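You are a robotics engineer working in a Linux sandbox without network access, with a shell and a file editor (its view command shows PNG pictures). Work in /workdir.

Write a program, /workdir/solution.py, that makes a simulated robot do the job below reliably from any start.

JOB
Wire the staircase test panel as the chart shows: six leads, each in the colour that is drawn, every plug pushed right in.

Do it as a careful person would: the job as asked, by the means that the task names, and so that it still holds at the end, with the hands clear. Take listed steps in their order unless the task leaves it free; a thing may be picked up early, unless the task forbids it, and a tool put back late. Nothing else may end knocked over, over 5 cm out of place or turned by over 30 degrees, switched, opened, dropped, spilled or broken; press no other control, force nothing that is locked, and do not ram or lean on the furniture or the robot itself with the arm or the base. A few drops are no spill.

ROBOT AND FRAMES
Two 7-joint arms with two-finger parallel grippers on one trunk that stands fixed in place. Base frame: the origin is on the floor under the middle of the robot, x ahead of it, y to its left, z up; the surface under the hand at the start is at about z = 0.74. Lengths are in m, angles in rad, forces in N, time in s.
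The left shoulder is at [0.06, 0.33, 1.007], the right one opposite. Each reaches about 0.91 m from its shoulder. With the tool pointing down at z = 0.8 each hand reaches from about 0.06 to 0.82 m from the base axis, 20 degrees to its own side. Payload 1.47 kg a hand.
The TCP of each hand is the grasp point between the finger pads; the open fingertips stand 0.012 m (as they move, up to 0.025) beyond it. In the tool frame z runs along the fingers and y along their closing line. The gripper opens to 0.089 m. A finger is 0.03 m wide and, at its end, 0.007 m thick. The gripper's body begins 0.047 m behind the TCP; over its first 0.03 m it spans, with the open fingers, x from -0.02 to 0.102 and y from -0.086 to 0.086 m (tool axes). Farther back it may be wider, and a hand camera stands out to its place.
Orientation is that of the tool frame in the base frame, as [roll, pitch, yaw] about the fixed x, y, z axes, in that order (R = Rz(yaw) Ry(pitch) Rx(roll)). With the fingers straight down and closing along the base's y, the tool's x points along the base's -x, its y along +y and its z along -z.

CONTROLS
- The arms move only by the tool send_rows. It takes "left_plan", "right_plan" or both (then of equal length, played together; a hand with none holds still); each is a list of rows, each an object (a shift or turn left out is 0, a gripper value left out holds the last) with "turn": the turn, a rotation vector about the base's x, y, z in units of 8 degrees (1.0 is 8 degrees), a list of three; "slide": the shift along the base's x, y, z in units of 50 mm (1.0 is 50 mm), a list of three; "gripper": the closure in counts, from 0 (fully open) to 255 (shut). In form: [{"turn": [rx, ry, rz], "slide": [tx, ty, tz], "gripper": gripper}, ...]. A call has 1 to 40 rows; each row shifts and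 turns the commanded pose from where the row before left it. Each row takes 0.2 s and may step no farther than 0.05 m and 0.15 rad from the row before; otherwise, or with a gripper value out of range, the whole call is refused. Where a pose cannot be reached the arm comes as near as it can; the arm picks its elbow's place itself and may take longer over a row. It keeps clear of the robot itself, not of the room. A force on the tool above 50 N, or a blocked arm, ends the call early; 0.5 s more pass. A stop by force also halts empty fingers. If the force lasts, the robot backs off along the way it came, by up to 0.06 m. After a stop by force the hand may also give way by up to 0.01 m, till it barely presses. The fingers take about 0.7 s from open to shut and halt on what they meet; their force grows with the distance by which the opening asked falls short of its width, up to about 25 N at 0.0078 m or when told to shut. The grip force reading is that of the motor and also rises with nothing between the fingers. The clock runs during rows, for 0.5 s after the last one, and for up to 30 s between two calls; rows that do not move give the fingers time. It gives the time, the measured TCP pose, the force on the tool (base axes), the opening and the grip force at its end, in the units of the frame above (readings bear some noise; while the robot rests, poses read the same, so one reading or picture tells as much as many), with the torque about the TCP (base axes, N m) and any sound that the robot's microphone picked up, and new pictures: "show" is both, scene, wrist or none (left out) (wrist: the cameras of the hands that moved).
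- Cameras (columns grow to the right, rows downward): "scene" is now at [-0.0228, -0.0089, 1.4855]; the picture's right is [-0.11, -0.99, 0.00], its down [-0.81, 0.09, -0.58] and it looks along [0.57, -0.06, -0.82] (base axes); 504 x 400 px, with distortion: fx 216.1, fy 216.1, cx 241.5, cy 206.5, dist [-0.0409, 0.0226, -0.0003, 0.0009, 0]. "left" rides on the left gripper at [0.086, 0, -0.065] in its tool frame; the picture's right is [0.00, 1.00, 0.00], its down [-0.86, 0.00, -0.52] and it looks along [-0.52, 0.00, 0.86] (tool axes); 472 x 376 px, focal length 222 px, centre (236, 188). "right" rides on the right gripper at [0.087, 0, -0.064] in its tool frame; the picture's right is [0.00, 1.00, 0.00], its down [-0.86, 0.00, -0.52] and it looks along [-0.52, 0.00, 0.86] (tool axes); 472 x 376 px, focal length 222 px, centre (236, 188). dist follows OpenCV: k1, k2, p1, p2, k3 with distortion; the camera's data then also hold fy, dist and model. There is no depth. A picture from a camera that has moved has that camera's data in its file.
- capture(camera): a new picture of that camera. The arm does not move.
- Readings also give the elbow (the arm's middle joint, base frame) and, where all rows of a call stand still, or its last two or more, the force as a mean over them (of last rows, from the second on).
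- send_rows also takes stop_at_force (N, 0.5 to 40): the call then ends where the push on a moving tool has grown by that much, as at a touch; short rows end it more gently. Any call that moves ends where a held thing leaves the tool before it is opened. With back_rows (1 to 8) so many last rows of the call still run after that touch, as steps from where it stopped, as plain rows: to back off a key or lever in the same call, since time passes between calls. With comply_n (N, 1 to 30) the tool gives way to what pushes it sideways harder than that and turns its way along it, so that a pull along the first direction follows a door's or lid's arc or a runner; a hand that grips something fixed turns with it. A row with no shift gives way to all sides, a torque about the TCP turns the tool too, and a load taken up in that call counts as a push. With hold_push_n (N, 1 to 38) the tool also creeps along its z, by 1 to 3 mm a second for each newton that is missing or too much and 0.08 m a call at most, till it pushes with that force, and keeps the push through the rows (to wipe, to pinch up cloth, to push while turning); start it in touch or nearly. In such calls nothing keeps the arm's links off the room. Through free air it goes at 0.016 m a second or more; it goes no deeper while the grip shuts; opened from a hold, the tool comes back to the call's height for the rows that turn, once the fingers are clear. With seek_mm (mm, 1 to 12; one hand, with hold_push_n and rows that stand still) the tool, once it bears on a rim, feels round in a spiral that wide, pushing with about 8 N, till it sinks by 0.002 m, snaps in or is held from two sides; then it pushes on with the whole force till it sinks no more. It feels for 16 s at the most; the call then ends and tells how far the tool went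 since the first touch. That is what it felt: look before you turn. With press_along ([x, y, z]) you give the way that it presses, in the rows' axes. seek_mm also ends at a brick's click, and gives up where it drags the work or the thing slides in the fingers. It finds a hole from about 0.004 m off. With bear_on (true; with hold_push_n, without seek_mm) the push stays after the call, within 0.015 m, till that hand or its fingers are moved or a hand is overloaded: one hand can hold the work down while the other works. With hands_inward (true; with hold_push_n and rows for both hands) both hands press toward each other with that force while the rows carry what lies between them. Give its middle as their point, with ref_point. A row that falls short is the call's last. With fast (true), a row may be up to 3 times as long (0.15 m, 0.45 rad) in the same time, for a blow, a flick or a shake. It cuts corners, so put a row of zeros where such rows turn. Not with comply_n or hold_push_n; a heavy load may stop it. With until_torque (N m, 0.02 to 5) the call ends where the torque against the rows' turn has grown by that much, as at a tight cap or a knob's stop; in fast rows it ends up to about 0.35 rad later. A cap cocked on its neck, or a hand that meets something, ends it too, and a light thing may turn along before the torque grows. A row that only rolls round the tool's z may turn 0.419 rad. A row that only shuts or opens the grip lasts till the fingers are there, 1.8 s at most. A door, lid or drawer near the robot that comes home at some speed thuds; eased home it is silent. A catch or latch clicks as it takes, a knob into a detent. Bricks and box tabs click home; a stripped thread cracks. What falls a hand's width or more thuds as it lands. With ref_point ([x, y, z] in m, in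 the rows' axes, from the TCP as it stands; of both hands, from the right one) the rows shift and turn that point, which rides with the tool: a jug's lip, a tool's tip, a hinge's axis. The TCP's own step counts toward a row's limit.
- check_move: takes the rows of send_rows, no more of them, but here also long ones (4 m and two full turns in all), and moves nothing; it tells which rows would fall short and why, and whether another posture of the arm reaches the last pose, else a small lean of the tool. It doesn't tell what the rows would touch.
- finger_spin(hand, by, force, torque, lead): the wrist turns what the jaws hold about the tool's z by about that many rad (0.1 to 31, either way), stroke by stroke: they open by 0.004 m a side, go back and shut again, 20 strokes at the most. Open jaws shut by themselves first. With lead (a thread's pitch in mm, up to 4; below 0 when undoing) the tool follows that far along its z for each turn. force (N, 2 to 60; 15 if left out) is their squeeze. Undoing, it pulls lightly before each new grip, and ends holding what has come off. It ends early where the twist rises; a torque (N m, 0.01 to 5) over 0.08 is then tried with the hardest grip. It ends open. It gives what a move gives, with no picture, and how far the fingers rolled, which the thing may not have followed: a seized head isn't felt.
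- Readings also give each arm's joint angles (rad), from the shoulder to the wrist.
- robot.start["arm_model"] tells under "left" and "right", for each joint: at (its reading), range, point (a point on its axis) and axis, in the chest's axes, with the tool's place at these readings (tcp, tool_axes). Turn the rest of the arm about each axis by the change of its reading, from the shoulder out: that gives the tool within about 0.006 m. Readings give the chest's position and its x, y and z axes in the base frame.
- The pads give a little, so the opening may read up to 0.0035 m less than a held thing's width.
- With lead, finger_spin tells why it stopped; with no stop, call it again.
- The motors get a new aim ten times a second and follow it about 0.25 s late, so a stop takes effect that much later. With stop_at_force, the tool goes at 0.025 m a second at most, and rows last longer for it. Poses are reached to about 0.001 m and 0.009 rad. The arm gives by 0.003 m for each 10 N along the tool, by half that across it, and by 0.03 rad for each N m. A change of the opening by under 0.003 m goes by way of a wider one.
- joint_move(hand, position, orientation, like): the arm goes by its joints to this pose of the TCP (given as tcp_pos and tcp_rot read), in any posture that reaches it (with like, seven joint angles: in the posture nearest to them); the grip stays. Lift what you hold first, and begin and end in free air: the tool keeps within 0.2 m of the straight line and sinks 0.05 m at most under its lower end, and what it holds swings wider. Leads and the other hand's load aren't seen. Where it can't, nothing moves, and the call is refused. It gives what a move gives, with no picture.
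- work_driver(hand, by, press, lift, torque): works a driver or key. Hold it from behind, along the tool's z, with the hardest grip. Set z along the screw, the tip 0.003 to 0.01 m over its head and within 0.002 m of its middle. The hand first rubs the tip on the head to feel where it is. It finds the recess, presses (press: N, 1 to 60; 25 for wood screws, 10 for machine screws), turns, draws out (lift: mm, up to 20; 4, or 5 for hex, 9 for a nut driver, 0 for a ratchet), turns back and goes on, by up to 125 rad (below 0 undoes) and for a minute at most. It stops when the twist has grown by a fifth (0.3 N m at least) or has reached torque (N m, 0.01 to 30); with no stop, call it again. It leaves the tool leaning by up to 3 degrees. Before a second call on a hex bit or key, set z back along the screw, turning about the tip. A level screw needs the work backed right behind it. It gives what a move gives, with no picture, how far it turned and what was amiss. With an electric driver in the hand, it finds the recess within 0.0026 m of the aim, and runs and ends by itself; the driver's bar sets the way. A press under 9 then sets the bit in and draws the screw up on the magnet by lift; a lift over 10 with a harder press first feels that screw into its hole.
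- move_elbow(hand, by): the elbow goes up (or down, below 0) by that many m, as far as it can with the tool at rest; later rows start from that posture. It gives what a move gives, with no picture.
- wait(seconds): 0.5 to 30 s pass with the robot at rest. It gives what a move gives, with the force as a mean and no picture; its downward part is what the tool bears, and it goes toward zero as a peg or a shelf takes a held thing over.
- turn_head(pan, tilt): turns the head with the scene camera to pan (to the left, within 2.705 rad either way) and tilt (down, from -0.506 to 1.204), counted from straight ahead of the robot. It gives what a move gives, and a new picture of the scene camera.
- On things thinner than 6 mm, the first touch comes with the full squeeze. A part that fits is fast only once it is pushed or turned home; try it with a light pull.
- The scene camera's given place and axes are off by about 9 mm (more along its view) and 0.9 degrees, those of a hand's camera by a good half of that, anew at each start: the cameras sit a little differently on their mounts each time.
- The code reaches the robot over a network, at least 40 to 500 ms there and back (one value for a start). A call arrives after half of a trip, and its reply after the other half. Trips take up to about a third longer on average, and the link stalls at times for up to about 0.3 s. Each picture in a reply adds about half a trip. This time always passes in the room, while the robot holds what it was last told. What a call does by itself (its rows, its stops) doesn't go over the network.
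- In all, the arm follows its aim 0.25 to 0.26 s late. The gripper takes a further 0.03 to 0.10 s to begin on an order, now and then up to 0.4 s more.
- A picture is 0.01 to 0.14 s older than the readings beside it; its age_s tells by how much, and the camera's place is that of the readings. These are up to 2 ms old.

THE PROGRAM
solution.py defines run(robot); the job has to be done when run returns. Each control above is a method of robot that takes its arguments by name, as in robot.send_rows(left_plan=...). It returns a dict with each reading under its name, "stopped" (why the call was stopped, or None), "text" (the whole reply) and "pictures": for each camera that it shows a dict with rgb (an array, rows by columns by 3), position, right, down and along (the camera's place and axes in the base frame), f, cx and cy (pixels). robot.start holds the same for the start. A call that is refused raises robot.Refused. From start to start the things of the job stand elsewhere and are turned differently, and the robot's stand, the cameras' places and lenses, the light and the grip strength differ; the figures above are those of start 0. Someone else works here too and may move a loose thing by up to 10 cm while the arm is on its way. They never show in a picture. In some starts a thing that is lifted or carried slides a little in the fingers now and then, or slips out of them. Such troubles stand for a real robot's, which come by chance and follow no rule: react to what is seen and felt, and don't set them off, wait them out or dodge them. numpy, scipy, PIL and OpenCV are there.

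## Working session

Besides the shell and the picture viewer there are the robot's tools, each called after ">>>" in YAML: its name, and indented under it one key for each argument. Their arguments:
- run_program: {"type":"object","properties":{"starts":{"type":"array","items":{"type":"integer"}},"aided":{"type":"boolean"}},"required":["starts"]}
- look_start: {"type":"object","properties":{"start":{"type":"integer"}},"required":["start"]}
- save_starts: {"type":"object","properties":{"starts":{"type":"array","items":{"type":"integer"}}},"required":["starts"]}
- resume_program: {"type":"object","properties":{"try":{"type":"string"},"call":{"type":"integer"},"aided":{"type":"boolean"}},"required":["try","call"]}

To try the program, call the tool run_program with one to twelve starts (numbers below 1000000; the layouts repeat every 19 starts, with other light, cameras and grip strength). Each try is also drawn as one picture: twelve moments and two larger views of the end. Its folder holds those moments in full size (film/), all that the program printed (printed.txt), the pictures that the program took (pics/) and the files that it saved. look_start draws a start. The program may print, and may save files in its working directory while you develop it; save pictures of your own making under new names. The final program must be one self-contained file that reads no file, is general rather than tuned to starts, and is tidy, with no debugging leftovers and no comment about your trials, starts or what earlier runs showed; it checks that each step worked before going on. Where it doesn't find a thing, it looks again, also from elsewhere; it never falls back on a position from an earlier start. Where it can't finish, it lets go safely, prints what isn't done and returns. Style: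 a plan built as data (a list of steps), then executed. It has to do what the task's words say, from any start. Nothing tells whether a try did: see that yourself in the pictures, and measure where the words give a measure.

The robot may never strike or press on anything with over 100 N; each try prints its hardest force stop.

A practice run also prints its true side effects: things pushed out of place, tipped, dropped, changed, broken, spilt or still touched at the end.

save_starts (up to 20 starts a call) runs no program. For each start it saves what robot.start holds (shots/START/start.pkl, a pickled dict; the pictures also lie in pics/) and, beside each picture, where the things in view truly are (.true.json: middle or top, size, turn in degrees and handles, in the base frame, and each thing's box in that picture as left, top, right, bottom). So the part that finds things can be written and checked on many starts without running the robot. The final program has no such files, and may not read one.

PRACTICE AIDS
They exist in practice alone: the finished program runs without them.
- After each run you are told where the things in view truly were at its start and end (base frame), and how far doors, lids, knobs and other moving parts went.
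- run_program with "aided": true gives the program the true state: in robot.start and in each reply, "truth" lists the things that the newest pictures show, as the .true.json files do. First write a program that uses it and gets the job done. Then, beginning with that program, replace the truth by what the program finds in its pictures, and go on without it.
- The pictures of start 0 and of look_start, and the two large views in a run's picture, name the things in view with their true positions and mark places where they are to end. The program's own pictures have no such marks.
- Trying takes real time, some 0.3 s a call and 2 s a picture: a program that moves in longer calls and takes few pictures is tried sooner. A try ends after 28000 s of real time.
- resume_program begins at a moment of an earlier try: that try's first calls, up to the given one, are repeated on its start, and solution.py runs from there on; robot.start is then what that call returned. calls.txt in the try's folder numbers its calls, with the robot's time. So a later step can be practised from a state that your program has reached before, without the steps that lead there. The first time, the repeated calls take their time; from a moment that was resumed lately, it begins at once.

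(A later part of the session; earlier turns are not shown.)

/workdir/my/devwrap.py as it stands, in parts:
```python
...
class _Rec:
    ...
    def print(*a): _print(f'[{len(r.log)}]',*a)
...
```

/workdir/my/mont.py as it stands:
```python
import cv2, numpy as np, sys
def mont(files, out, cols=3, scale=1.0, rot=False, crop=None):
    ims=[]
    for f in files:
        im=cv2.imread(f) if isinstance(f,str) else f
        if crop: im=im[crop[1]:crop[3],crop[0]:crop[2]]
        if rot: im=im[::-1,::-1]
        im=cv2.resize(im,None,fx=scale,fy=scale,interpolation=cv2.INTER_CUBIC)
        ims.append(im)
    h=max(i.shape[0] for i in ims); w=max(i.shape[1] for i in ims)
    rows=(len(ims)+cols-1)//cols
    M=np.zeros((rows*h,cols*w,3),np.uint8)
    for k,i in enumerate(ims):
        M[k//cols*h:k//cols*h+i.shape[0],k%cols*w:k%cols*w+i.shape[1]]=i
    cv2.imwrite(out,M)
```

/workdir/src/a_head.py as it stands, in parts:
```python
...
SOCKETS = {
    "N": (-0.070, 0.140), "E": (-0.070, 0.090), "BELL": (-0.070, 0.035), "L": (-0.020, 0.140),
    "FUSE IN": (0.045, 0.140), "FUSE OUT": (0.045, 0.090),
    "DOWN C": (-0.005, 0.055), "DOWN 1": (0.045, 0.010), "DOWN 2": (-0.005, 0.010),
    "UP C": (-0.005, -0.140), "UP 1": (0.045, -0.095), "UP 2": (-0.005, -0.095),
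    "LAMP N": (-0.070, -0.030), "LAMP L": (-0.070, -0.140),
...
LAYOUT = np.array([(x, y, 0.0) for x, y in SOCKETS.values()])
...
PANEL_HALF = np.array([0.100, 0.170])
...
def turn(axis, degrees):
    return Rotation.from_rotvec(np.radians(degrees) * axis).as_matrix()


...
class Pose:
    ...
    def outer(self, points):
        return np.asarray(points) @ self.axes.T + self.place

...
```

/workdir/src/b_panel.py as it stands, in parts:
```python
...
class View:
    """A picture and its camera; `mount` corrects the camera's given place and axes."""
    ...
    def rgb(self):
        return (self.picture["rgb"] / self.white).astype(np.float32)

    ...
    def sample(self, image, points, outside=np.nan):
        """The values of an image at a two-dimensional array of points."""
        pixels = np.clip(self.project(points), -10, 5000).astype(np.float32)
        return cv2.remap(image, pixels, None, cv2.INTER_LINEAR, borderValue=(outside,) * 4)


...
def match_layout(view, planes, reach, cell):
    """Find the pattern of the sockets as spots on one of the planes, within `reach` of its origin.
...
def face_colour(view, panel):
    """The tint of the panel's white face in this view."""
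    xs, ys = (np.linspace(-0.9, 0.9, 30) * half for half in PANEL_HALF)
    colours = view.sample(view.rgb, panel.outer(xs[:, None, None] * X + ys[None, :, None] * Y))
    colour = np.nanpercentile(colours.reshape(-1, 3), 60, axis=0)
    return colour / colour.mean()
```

>>> run_program:
  starts: [0,1,10,11,14]
  aided: true

```text
start 0: the program ran to its end; ended at 37 s after 22 calls; force stops 0; side effects: none; picture: runs/005_start0/film.png
truly, at the start (base frame, m): red test lead middle [0.538, 0.25, 0.754]; red plug middle [0.393, 0.264, 0.758], turned -90.0 degrees; red plug middle [0.448, 0.23, 0.758], turned -90.0 degrees; red test lead middle [0.539, -0.39, 0.754]; red plug middle [0.394, -0.376, 0.758], turned -90.0 degrees; red plug middle [0.449, -0.41, 0.758], turned -90.0 degrees; yellow test lead middle [0.538, 0.118, 0.754]; yellow plug middle [0.393, 0.132, 0.758], turned -90.0 degrees; yellow plug middle [0.448, 0.098, 0.758], turned -90.0 degrees; yellow test lead middle [0.538, -0.454, 0.754]; yellow plug middle [0.394, -0.44, 0.758], turned -90.0 degrees; yellow plug middle [0.449, -0.474, 0.758], turned -90.0 degrees; blue test lead middle [0.538, 0.184, 0.754]; blue plug middle [0.393, 0.198, 0.758], turned -90.0 degrees; blue plug middle [0.448, 0.164, 0.758], turned -90.0 degrees; black test lead middle [0.539, -0.324, 0.754]
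truly, at the end (base frame, m): red test lead middle [0.538, 0.25, 0.754]; red plug middle [0.393, 0.264, 0.758], turned -90.0 degrees; red plug middle [0.448, 0.23, 0.758], turned -90.0 degrees; red test lead middle [0.539, -0.39, 0.754]; red plug middle [0.394, -0.376, 0.758], turned -90.0 degrees; red plug middle [0.449, -0.41, 0.758], turned -90.0 degrees; yellow test lead middle [0.538, 0.118, 0.754]; yellow plug middle [0.393, 0.132, 0.758], turned -90.0 degrees; yellow plug middle [0.448, 0.098, 0.758], turned -90.0 degrees; yellow test lead middle [0.538, -0.454, 0.754]; yellow plug middle [0.394, -0.44, 0.758], turned -90.0 degrees; yellow plug middle [0.449, -0.474, 0.758], turned -90.0 degrees; blue test lead middle [0.538, 0.184, 0.754]; blue plug middle [0.393, 0.198, 0.758], turned -90.0 degrees; blue plug middle [0.448, 0.164, 0.758], turned -90.0 degrees; black test lead middle [0.539, -0.324, 0.754]
[4] right 0.51 12
[6] right 0.51 14
[8] right 0.51 13
[10] right 0.47 12
[14] left 0.54 14
[16] left 0.53 14
[18] left 0.51 13
[20] left 0.46 11
[22] [ 0.4673 -0.1053  0.7916] -0.08 {'left': [-0.003, -0.0028, 0.0024, -0.0061, 0.0028, -0.0032], 'right': [0.0027, 0.0063, -0.0051, 0.0046, 0.0049, 0.0029]} 0.081
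real 27 cpu 2

start 1: the program ran to its end; ended at 38 s after 22 calls; force stops 0; side effects: none; picture: runs/005_start1/film.png
truly, at the start (base frame, m): red test lead middle [0.488, 0.25, 0.754]; red plug middle [0.343, 0.264, 0.758], turned -90.0 degrees; red plug middle [0.398, 0.23, 0.758], turned -90.0 degrees; red test lead middle [0.489, -0.39, 0.754]; red plug middle [0.344, -0.376, 0.758], turned -90.0 degrees; red plug middle [0.399, -0.41, 0.758], turned -90.0 degrees; yellow test lead middle [0.488, 0.118, 0.754]; yellow plug middle [0.343, 0.132, 0.758], turned -90.0 degrees; yellow plug middle [0.398, 0.098, 0.758], turned -90.0 degrees; yellow test lead middle [0.488, -0.454, 0.754]; yellow plug middle [0.344, -0.44, 0.758], turned -90.0 degrees; yellow plug middle [0.399, -0.474, 0.758], turned -90.0 degrees; blue test lead middle [0.488, 0.183, 0.754]; blue plug middle [0.343, 0.198, 0.758], turned -90.0 degrees; blue plug middle [0.398, 0.164, 0.758], turned -90.0 degrees; black test lead middle [0.489, -0.324, 0.754]
truly, at the end (base frame, m): red test lead middle [0.488, 0.25, 0.754]; red plug middle [0.343, 0.264, 0.758], turned -90.0 degrees; red plug middle [0.398, 0.23, 0.758], turned -90.0 degrees; red test lead middle [0.489, -0.39, 0.754]; red plug middle [0.344, -0.376, 0.758], turned -90.0 degrees; red plug middle [0.399, -0.41, 0.758], turned -90.0 degrees; yellow test lead middle [0.488, 0.118, 0.754]; yellow plug middle [0.343, 0.132, 0.758], turned -90.0 degrees; yellow plug middle [0.398, 0.098, 0.758], turned -90.0 degrees; yellow test lead middle [0.488, -0.454, 0.754]; yellow plug middle [0.344, -0.44, 0.758], turned -90.0 degrees; yellow plug middle [0.399, -0.474, 0.758], turned -90.0 degrees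; blue test lead middle [0.488, 0.183, 0.754]; blue plug middle [0.343, 0.198, 0.758], turned -90.0 degrees; blue plug middle [0.398, 0.164, 0.758], turned -90.0 degrees; black test lead middle [0.489, -0.324, 0.754]
[4] right 0.53 13
[6] right 0.5 14
[8] right 0.5 12
[10] right 0.5 12
[14] left 0.47 13
[16] left 0.5 14
[18] left 0.48 12
[20] left 0.46 11
[22] [ 0.4171 -0.104   0.7917] 0.27 {'left': [0.0072, -0.0014, -0.0085, 0.0024, -0.0086, -0.0004], 'right': [-0.0002, -0.0051, -0.0068, -0.0008, 0.0037, -0.0009]} 0.067
real 28 cpu 2

start 10: the program ran to its end; ended at 34 s after 22 calls; force stops 0; side effects: none; picture: runs/005_start10/film.png
truly, at the start (base frame, m): red test lead middle [0.638, 0.3, 0.754]; red plug middle [0.493, 0.314, 0.758], turned -90.0 degrees; red plug middle [0.548, 0.28, 0.758], turned -90.0 degrees; red test lead middle [0.639, -0.34, 0.754]; red plug middle [0.494, -0.326, 0.758], turned -90.0 degrees; red plug middle [0.549, -0.36, 0.758], turned -90.0 degrees; yellow test lead middle [0.638, 0.168, 0.754]; yellow plug middle [0.493, 0.182, 0.758], turned -90.0 degrees; yellow plug middle [0.548, 0.148, 0.758], turned -90.0 degrees; yellow test lead middle [0.638, -0.404, 0.754]; yellow plug middle [0.494, -0.39, 0.758], turned -90.0 degrees; yellow plug middle [0.549, -0.424, 0.758], turned -90.0 degrees; blue test lead middle [0.638, 0.234, 0.754]; blue plug middle [0.493, 0.248, 0.758], turned -90.0 degrees; blue plug middle [0.548, 0.214, 0.758], turned -90.0 degrees; black test lead middle [0.639, -0.274, 0.754]
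truly, at the end (base frame, m): red test lead middle [0.638, 0.3, 0.754]; red plug middle [0.493, 0.314, 0.758], turned -90.0 degrees; red plug middle [0.548, 0.28, 0.758], turned -90.0 degrees; red test lead middle [0.639, -0.34, 0.754]; red plug middle [0.494, -0.326, 0.758], turned -90.0 degrees; red plug middle [0.549, -0.36, 0.758], turned -90.0 degrees; yellow test lead middle [0.638, 0.168, 0.754]; yellow plug middle [0.493, 0.182, 0.758], turned -90.0 degrees; yellow plug middle [0.548, 0.148, 0.758], turned -90.0 degrees; yellow test lead middle [0.638, -0.404, 0.754]; yellow plug middle [0.494, -0.39, 0.758], turned -90.0 degrees; yellow plug middle [0.549, -0.424, 0.758], turned -90.0 degrees; blue test lead middle [0.638, 0.234, 0.754]; blue plug middle [0.493, 0.248, 0.758], turned -90.0 degrees; blue plug middle [0.548, 0.214, 0.758], turned -90.0 degrees; black test lead middle [0.639, -0.274, 0.754]
[4] right 0.54 14
[6] right 0.51 14
[8] right 0.48 13
[10] right 0.54 12
[14] left 0.44 6
[16] left 0.42 6
[18] left 0.41 7
[20] left 0.31 0
[22] [ 0.5669 -0.0543  0.7916] 0.23 {'left': [0.0059, -0.0029, 0.0094, 0.0026, 0.0059, -0.001], 'right': [-0.0014, -0.0072, -0.0046, 0.0006, 0.0053, 0.0021]} 0.047
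real 25 cpu 2

start 11: the program ran to its end; ended at 33 s after 22 calls; force stops 0; side effects: none; picture: runs/005_start11/film.png
truly, at the start (base frame, m): red test lead middle [0.538, 0.3, 0.754]; red plug middle [0.393, 0.314, 0.758], turned -90.0 degrees; red plug middle [0.448, 0.28, 0.758], turned -90.0 degrees; red test lead middle [0.539, -0.34, 0.754]; red plug middle [0.394, -0.326, 0.758], turned -90.0 degrees; red plug middle [0.449, -0.36, 0.758], turned -90.0 degrees; yellow test lead middle [0.538, 0.168, 0.754]; yellow plug middle [0.393, 0.182, 0.758], turned -90.0 degrees; yellow plug middle [0.448, 0.148, 0.758], turned -90.0 degrees; yellow test lead middle [0.538, -0.404, 0.754]; yellow plug middle [0.394, -0.39, 0.758], turned -90.0 degrees; yellow plug middle [0.449, -0.424, 0.758], turned -90.0 degrees; blue test lead middle [0.538, 0.234, 0.754]; blue plug middle [0.393, 0.248, 0.758], turned -90.0 degrees; blue plug middle [0.448, 0.214, 0.758], turned -90.0 degrees; black test lead middle [0.539, -0.274, 0.754]
truly, at the end (base frame, m): red test lead middle [0.538, 0.3, 0.754]; red plug middle [0.393, 0.314, 0.758], turned -90.0 degrees; red plug middle [0.448, 0.28, 0.758], turned -90.0 degrees; red test lead middle [0.539, -0.34, 0.754]; red plug middle [0.394, -0.326, 0.758], turned -90.0 degrees; red plug middle [0.449, -0.36, 0.758], turned -90.0 degrees; yellow test lead middle [0.538, 0.168, 0.754]; yellow plug middle [0.393, 0.182, 0.758], turned -90.0 degrees; yellow plug middle [0.448, 0.148, 0.758], turned -90.0 degrees; yellow test lead middle [0.538, -0.404, 0.754]; yellow plug middle [0.394, -0.39, 0.758], turned -90.0 degrees; yellow plug middle [0.449, -0.424, 0.758], turned -90.0 degrees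; blue test lead middle [0.538, 0.234, 0.754]; blue plug middle [0.393, 0.248, 0.758], turned -90.0 degrees; blue plug middle [0.448, 0.214, 0.758], turned -90.0 degrees; black test lead middle [0.539, -0.274, 0.754]
[4] right 0.48 10
[6] right 0.45 11
[8] right 0.41 9
[10] right 0.44 9
[14] left 0.49 13
[16] left 0.5 14
[18] left 0.5 12
[20] left 0.46 11
[22] [ 0.4675 -0.0552  0.7918] -0.07 {'left': [0.0019, 0.0026, -0.0048, 0.0008, -0.0003, 0.0021], 'right': [-0.0056, 0.0021, 0.0067, 0.006, 0.0003, 0.0039]} 0.1
real 27 cpu 2

start 14: the program ran to its end; ended at 39 s after 22 calls; force stops 0; side effects: none; picture: runs/005_start14/film.png
truly, at the start (base frame, m): red test lead middle [0.588, 0.3, 0.754]; red plug middle [0.444, 0.314, 0.758], turned -90.0 degrees; red plug middle [0.499, 0.28, 0.758], turned -90.0 degrees; red test lead middle [0.588, -0.34, 0.754]; red plug middle [0.444, -0.326, 0.758], turned -90.0 degrees; red plug middle [0.499, -0.36, 0.758], turned -90.0 degrees; yellow test lead middle [0.588, 0.167, 0.754]; yellow plug middle [0.444, 0.182, 0.758], turned -90.0 degrees; yellow plug middle [0.499, 0.148, 0.758], turned -90.0 degrees; yellow test lead middle [0.588, -0.405, 0.754]; yellow plug middle [0.444, -0.39, 0.758], turned -90.0 degrees; yellow plug middle [0.499, -0.424, 0.758], turned -90.0 degrees; blue test lead middle [0.588, 0.233, 0.754]; blue plug middle [0.444, 0.248, 0.758], turned -90.0 degrees; blue plug middle [0.499, 0.214, 0.758], turned -90.0 degrees; black test lead middle [0.589, -0.274, 0.754]
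truly, at the end (base frame, m): red test lead middle [0.588, 0.3, 0.754]; red plug middle [0.444, 0.314, 0.758], turned -90.0 degrees; red plug middle [0.499, 0.28, 0.758], turned -90.0 degrees; red test lead middle [0.588, -0.34, 0.754]; red plug middle [0.444, -0.326, 0.758], turned -90.0 degrees; red plug middle [0.499, -0.36, 0.758], turned -90.0 degrees; yellow test lead middle [0.588, 0.167, 0.754]; yellow plug middle [0.444, 0.182, 0.758], turned -90.0 degrees; yellow plug middle [0.499, 0.148, 0.758], turned -90.0 degrees; yellow test lead middle [0.588, -0.405, 0.754]; yellow plug middle [0.444, -0.39, 0.758], turned -90.0 degrees; yellow plug middle [0.499, -0.424, 0.758], turned -90.0 degrees; blue test lead middle [0.588, 0.233, 0.754]; blue plug middle [0.444, 0.248, 0.758], turned -90.0 degrees; blue plug middle [0.499, 0.214, 0.758], turned -90.0 degrees; black test lead middle [0.589, -0.274, 0.754]
[4] right 0.55 13
[6] right 0.53 14
[8] right 0.5 13
[10] right 0.51 12
[14] left 0.49 12
[16] left 0.51 13
[18] left 0.48 12
[20] left 0.41 8
[22] [ 0.5167 -0.0544  0.7914] -0.07 {'left': [0.0026, 0.0024, -0.0076, -0.002, 0.0052, -0.0041], 'right': [-0.0031, 0.0008, 0.0003, -0.0043, 0.0011, -0.0009]} 0.055
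real 29 cpu 2
```

```bash
cd /workdir; cat > my/lg.py <<'E'
import pickle,glob,sys,numpy as np,cv2
sys.path.insert(0,'/workdir/my')
from mont import mont
np.set_printoptions(precision=4,suppress=True,linewidth=170)
def load(d): return pickle.load(open(glob.glob(f'/workdir/runs/{d}/log.pkl')[0],'rb'))
def pics(log): return [(i+1,c,p,e) for i,e in enumerate(log) for c,p in e[2].get('pictures',{}).items()]
def bgr(p): return np.ascontiguousarray(p['rgb'][...,::-1])
def lab(im,t): 
    im=im.copy(); cv2.putText(im,t,(3,14),0,0.5,(0,0,0),3);cv2.putText(im,t,(3,14),0,0.5,(0,255,0),1); return im
E
python3 -c "
import sys; sys.path.insert(0,'my')
from lg import *
ims=[]
for s in (1,10,11,14):
    st,L=load(f'005_start{s}'); P=pics(L)
    ims+=[bgr(P[k][2]) for k in (0,5,9,10)]
    print([ (e[2]['stopped'],np.round(e[2]['right_joint angles'],1)[[2,6]].tolist(),np.round(e[2]['left_joint angles'],1)[[2,6]].tolist()) for e in L if e[0]=='send_rows'][::2])
mont(ims,'my/a.png',4,1)
"
```

```text
[(None, [-0.4, -1.8], [-0.4, -2.0]), (None, [-0.6, -1.0], [-0.4, -2.0]), (None, [1.0, 1.6], [-0.4, -2.0]), (None, [-0.9, 0.4], [-0.2, -2.0]), (None, [-0.9, 0.4], [-0.1, 1.9]), (None, [-0.9, 0.4], [-0.4, 1.3])]
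[(None, [-1.8, -2.0], [-0.3, -2.2]), (None, [-2.0, -0.9], [-0.3, -2.2]), (None, [-2.2, 2.1], [-0.3, -2.2]), (None, [-1.4, 0.8], [-0.1, -2.1]), (None, [-1.4, 0.8], [-1.2, 0.7]), (None, [-1.4, 0.8], [-2.0, 0.0])]
[(None, [-0.2, -1.9], [-0.3, -2.2]), (None, [-0.3, -1.2], [-0.3, -2.2]), (None, [1.2, 2.1], [-0.3, -2.2]), (None, [2.0, 0.9], [-0.0, -2.1]), (None, [2.0, 0.9], [-0.1, 1.8]), (None, [2.0, 0.9], [-0.5, 1.0])]
[(None, [-0.4, -2.0], [-0.3, -2.2]), (None, [-0.5, -1.3], [-0.3, -2.2]), (None, [0.1, 1.8], [-0.3, -2.2]), (None, [-0.3, 0.2], [-0.0, -2.1]), (None, [-0.3, 0.2], [-0.9, 1.6]), (None, [-0.3, 0.2], [-0.9, 1.1])]
```

View /workdir/my/a.png

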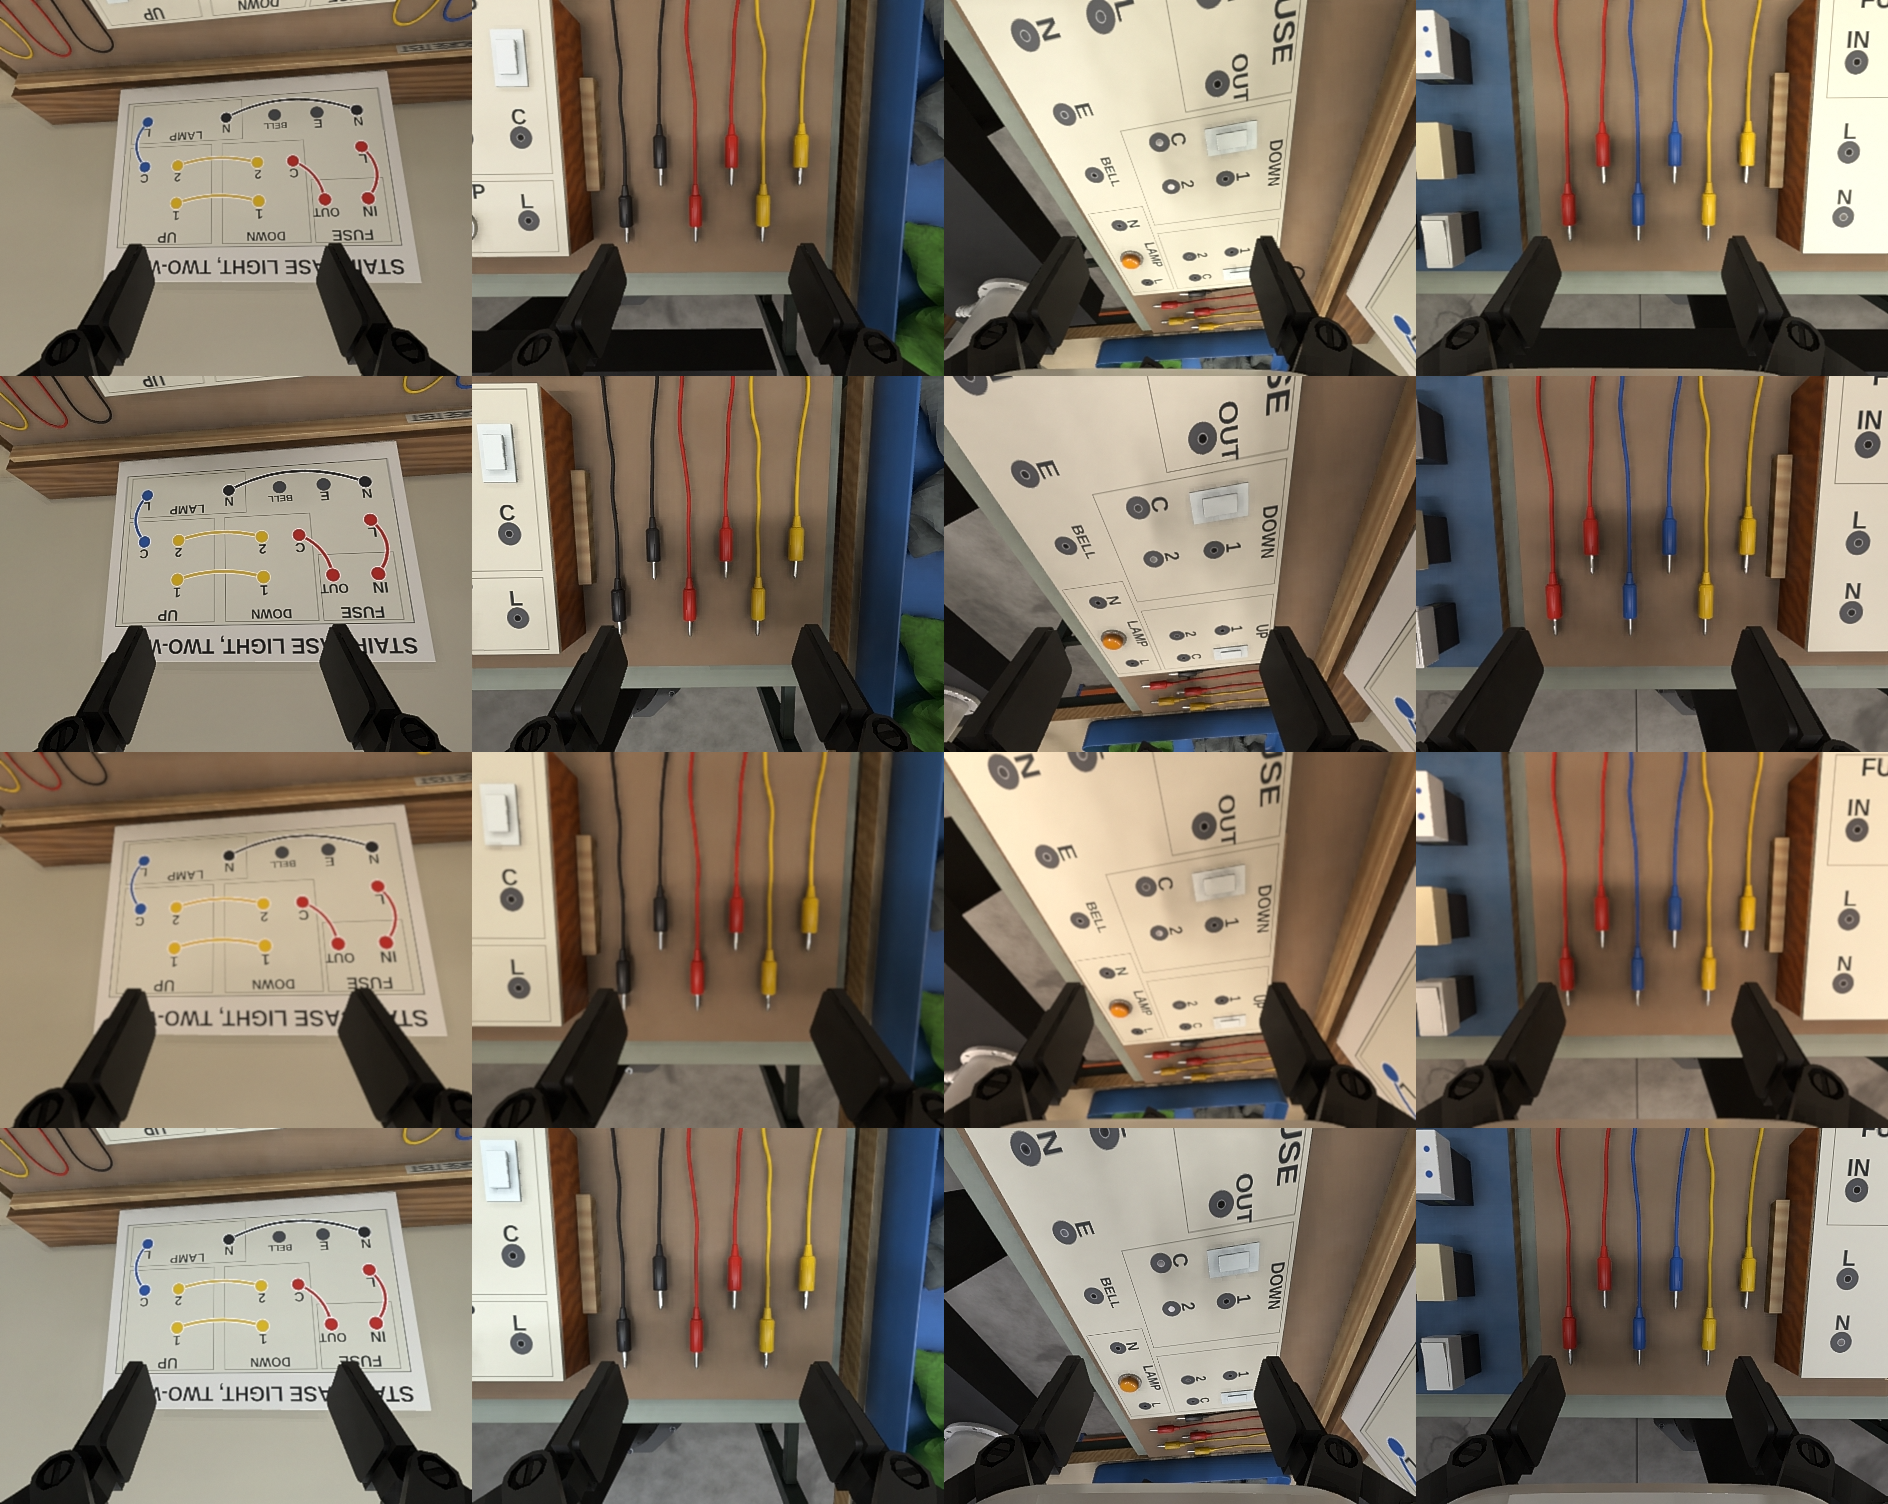

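```bash
cd /workdir; cat > src/c_chart.py <<'E'

# ---------------------------------------------------------------- colours and the chart

def ramp(value, low, high):
    return np.clip((value - low) / (high - low), 0, 1)


def likeness(rgb, colour, ground):
    """From 0 to 1, how much each pixel looks like this colour; `ground` is the brightness around it."""
    red, green, blue = np.moveaxis(rgb, -1, 0)
    top = rgb.max(-1) + 8
    if colour == "red":
        return ramp((red - green) / top, 0.25, 0.6) * ramp((green - blue) / top, 0.2, 0.08)
    if colour == "yellow":
        return ramp((np.minimum(red, green) - blue) / top, 0.2, 0.5) * ramp(green / top, 0.45, 0.6)
    if colour == "blue":
        return ramp((blue - red) / top, 0.05, 0.5) * ramp((blue - green) / top, 0.1, 0.3)
    return ramp(rgb.mean(-1) / ground, 0.95, 0.55) * ramp((red - blue) / top, 0.3, 0.12) \
        * ramp((blue - red) / top, 0.45, 0.3)


COLOURS = ("red", "yellow", "blue", "black")


def chart_picture(view, panel, cell):
    """The chart behind the panel, seen square on, and the pixels of its sockets; None if not found."""
    planes = [Pose(panel.outer([back, 0, 0.1]), panel.axes @ turn(Z, yaw) @ turn(Y, -slope))
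              for back in np.arange(0.16, 0.4, 0.015) for slope in (65, 75, 85) for yaw in (-8, 0, 8)]
    match, chart = match_layout(view, planes, (0.1, 0.15), 0.003)
    if match < 0.35:
        return None
    half = np.ceil((PANEL_HALF + 0.01) / cell)
    xs, ys = (np.arange(-n, n + 1) * cell for n in half)
    flat = view.sample(view.rgb, chart.outer(xs[:, None, None] * X + ys[None, :, None] * Y), 0.0)
    flat *= 200 / np.percentile(flat.reshape(-1, 3), 60, axis=0)
    depth = cv2.distanceTransform((flat.min(-1) < 130).astype(np.uint8), cv2.DIST_L2, 5)
    depth = cv2.GaussianBlur(depth, (0, 0), 0.002 / cell)
    near = int(0.012 / cell)
    dots = []
    for corner in np.rint(LAYOUT[:, :2] / cell + half - near).astype(int):
        patch = depth[corner[0]:corner[0] + 2 * near + 1, corner[1]:corner[1] + 2 * near + 1]
        if patch.max() * cell < 0.003:
            return None
        dots.append(corner + np.unravel_index(patch.argmax(), patch.shape))
    return flat, np.array(dots)


def read_chart(view, panel):
    """The leads that the chart draws, each as (colour, socket, socket)."""
    cell = 0.001
    found = chart_picture(view, panel, cell)
    if found is None:
        return []
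    flat, dots = found
    along = np.linspace(0, 1, 80)[None, :, None]
    bulges = np.linspace(-0.3, 0.3, 121)[:, None, None] * 4 * along * (1 - along)
    arcs = []
    for colour in COLOURS:
        ink = likeness(flat, colour, 200.0).astype(np.float32)
        filled = cv2.blur(ink, (7, 7))[dots[:, 0], dots[:, 1]] > 0.5
        ink = cv2.dilate(ink, np.ones((3, 3), np.uint8))
        for a, b in itertools.combinations(np.flatnonzero(filled), 2):
            chord = dots[b] - dots[a]
            curves = dots[a] + along * chord + bulges * [-chord[1], chord[0]]
            drawn = cv2.remap(ink, curves[..., ::-1].astype(np.float32), None, cv2.INTER_LINEAR)
            arcs.append((np.percentile(drawn, 8, axis=1).max(), colour, a, b))
    names, used, wiring = list(SOCKETS), set(), []
    for strength, colour, a, b in sorted(arcs, reverse=True):
        if strength > 0.25 and not used & {a, b}:
            used |= {a, b}
            wiring.append((colour, names[a], names[b]))
    return wiring

E
cat src/a_head.py src/b_panel.py src/c_chart.py | sed 's/^    names, used, wiring/    print([(round(float(a[0]),2),a[1][:3]) for a in sorted(arcs,reverse=True)[:8]])\n&/' > my/core.py; cat > my/t3.py <<'E'
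import sys,time; sys.path.insert(0,'my')
from lg import *
from core import *
C={0:(0.467,-0.105),1:(.417,-.104),10:(.567,-.054),11:(.467,-.055),14:(.517,-.054)}
for s in C:
    st,L=load(f'005_start{s}'); P=pics(L); t=time.time()
    w=read_chart(View(P[0][2]),Pose(np.array([*C[s],0.79]),np.eye(3))); print(sorted(w),round(time.time()-t,1))
E
python3 my/t3.py
```

```text
[(1.0, 'red'), (1.0, 'red'), (1.0, 'blu'), (1.0, 'bla'), (0.81, 'yel'), (0.76, 'yel'), (0.02, 'bla'), (0.01, 'bla')]
[('black', 'N', 'LAMP N'), ('blue', 'UP C', 'LAMP L'), ('red', 'FUSE OUT', 'DOWN C'), ('red', 'L', 'FUSE IN'), ('yellow', 'DOWN 1', 'UP 1'), ('yellow', 'DOWN 2', 'UP 2')] 0.4
[(1.0, 'bla'), (0.76, 'blu'), (0.72, 'red'), (0.61, 'red'), (0.31, 'yel'), (0.04, 'yel'), (0.04, 'bla'), (0.03, 'bla')]
[('black', 'N', 'LAMP N'), ('blue', 'UP C', 'LAMP L'), ('red', 'FUSE OUT', 'DOWN C'), ('red', 'L', 'FUSE IN'), ('yellow', 'DOWN 1', 'UP 1')] 0.6
[(1.0, 'red'), (1.0, 'blu'), (1.0, 'bla'), (0.95, 'red'), (0.72, 'yel'), (0.45, 'yel'), (0.08, 'bla'), (0.07, 'bla')]
[('black', 'N', 'LAMP N'), ('blue', 'UP C', 'LAMP L'), ('red', 'FUSE OUT', 'DOWN C'), ('red', 'L', 'FUSE IN'), ('yellow', 'DOWN 1', 'UP 1'), ('yellow', 'DOWN 2', 'UP 2')] 0.6
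[(0.92, 'bla'), (0.31, 'red'), (0.23, 'red'), (0.2, 'blu'), (0.09, 'bla'), (0.08, 'bla'), (0.07, 'bla'), (0.04, 'bla')]
[('black', 'N', 'LAMP N'), ('red', 'L', 'FUSE IN')] 0.6
[(1.0, 'bla'), (0.79, 'blu'), (0.7, 'red'), (0.56, 'red'), (0.34, 'yel'), (0.04, 'bla'), (0.04, 'yel'), (0.04, 'bla')]
[('black', 'N', 'LAMP N'), ('blue', 'UP C', 'LAMP L'), ('red', 'FUSE OUT', 'DOWN C'), ('red', 'L', 'FUSE IN'), ('yellow', 'DOWN 1', 'UP 1')] 0.6
```

```bash
cd /workdir; python3 - <<'E'
s=open('src/c_chart.py').read()
s=s.replace('''        ink = likeness(flat, colour, 200.0).astype(np.float32)
        filled = cv2.blur(ink, (7, 7))[dots[:, 0], dots[:, 1]] > 0.5
        ink = cv2.dilate(ink, np.ones((3, 3), np.uint8))
''','''        filled = cv2.blur(likeness(flat, colour, 200.0), (7, 7))[dots[:, 0], dots[:, 1]] > 0.5
        ink = 200 - flat.max(-1) if colour == "black" else np.ptp(flat, axis=-1)
        ink = cv2.dilate(ink, np.ones((3, 3), np.uint8))
''').replace("axis=1).max(), colour","axis=1).max() / ink[tuple(dots[a])], colour")
open('src/c_chart.py','w').write(s)
E
cat src/a_head.py src/b_panel.py src/c_chart.py | sed 's/^    names, used, wiring/    print([(round(float(a[0]),2),a[1][:3]) for a in sorted(arcs,reverse=True)[:8]])\n&/' > my/core.py; python3 my/t3.py | grep -v LAMP
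cat > my/t4.py <<'E'
import sys,time; sys.path.insert(0,'my')
from lg import *
from core import *
C={0:(0.467,-0.105),1:(.417,-.104),10:(.567,-.054),11:(.467,-.055),14:(.517,-.054)}
ims=[]
def show(p,w):
    rgb=View(p,white=w).rgb; g=np.median(rgb[:220].mean(-1))
    M={c:likeness(rgb,c,g) for c in COLOURS}
    o=M['red'][...,None]*[0,0,255]+M['yellow'][...,None]*[0,255,255]+M['blue'][...,None]*[255,80,0]+M['black'][...,None]*[200,200,200]
    ims.append(np.clip(o,0,255).astype(np.uint8))
for s in (0,1,11,14):
    st,L=load(f'005_start{s}'); P=pics(L); pan=Pose(np.array([*C[s],0.79]),np.eye(3))
    W={}
    for a,b in((2,5),(7,10)):
        w=face_colour(View(P[a][2]),pan); W[P[a][1]]=w; print(s,w); show(P[b][2],w)
    if s==0: W0=W
L=pickle.load(open('runs/004_start0/log.pkl','rb'))
for i,h in((5,'left'),(7,'right'),(11,'left'),(19,'right')): show(L[i][1]['pictures'][h],W0[h])
mont(ims,'my/a.png',4,1)
E
python3 my/t4.py
```

```text
[(1.1, 'bla'), (0.77, 'red'), (0.75, 'red'), (0.68, 'yel'), (0.65, 'yel'), (0.62, 'blu'), (0.09, 'bla'), (0.08, 'bla')]
[(0.78, 'bla'), (0.59, 'red'), (0.54, 'red'), (0.48, 'yel'), (0.48, 'blu'), (0.36, 'yel'), (0.1, 'bla'), (0.1, 'bla')]
[(1.0, 'bla'), (0.71, 'red'), (0.68, 'red'), (0.64, 'yel'), (0.52, 'blu'), (0.52, 'yel'), (0.13, 'bla'), (0.12, 'bla')]
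[(0.54, 'bla'), (0.49, 'red'), (0.45, 'red'), (0.37, 'yel'), (0.34, 'blu'), (0.31, 'yel'), (0.13, 'bla'), (0.13, 'bla')]
[(0.69, 'bla'), (0.59, 'red'), (0.54, 'red'), (0.49, 'yel'), (0.45, 'blu'), (0.37, 'yel'), (0.11, 'bla'), (0.1, 'bla')]
0 [1.0328 1.0038 0.9634]
0 [1.0235 1.004  0.9725]
1 [1.0554 1.0211 0.9235]
1 [1.061  1.0284 0.9106]
11 [1.0921 1.0246 0.8833]
11 [1.1214 1.0165 0.862 ]
14 [1.0118 1.0249 0.9633]
14 [1.0312 1.0142 0.9546]
```

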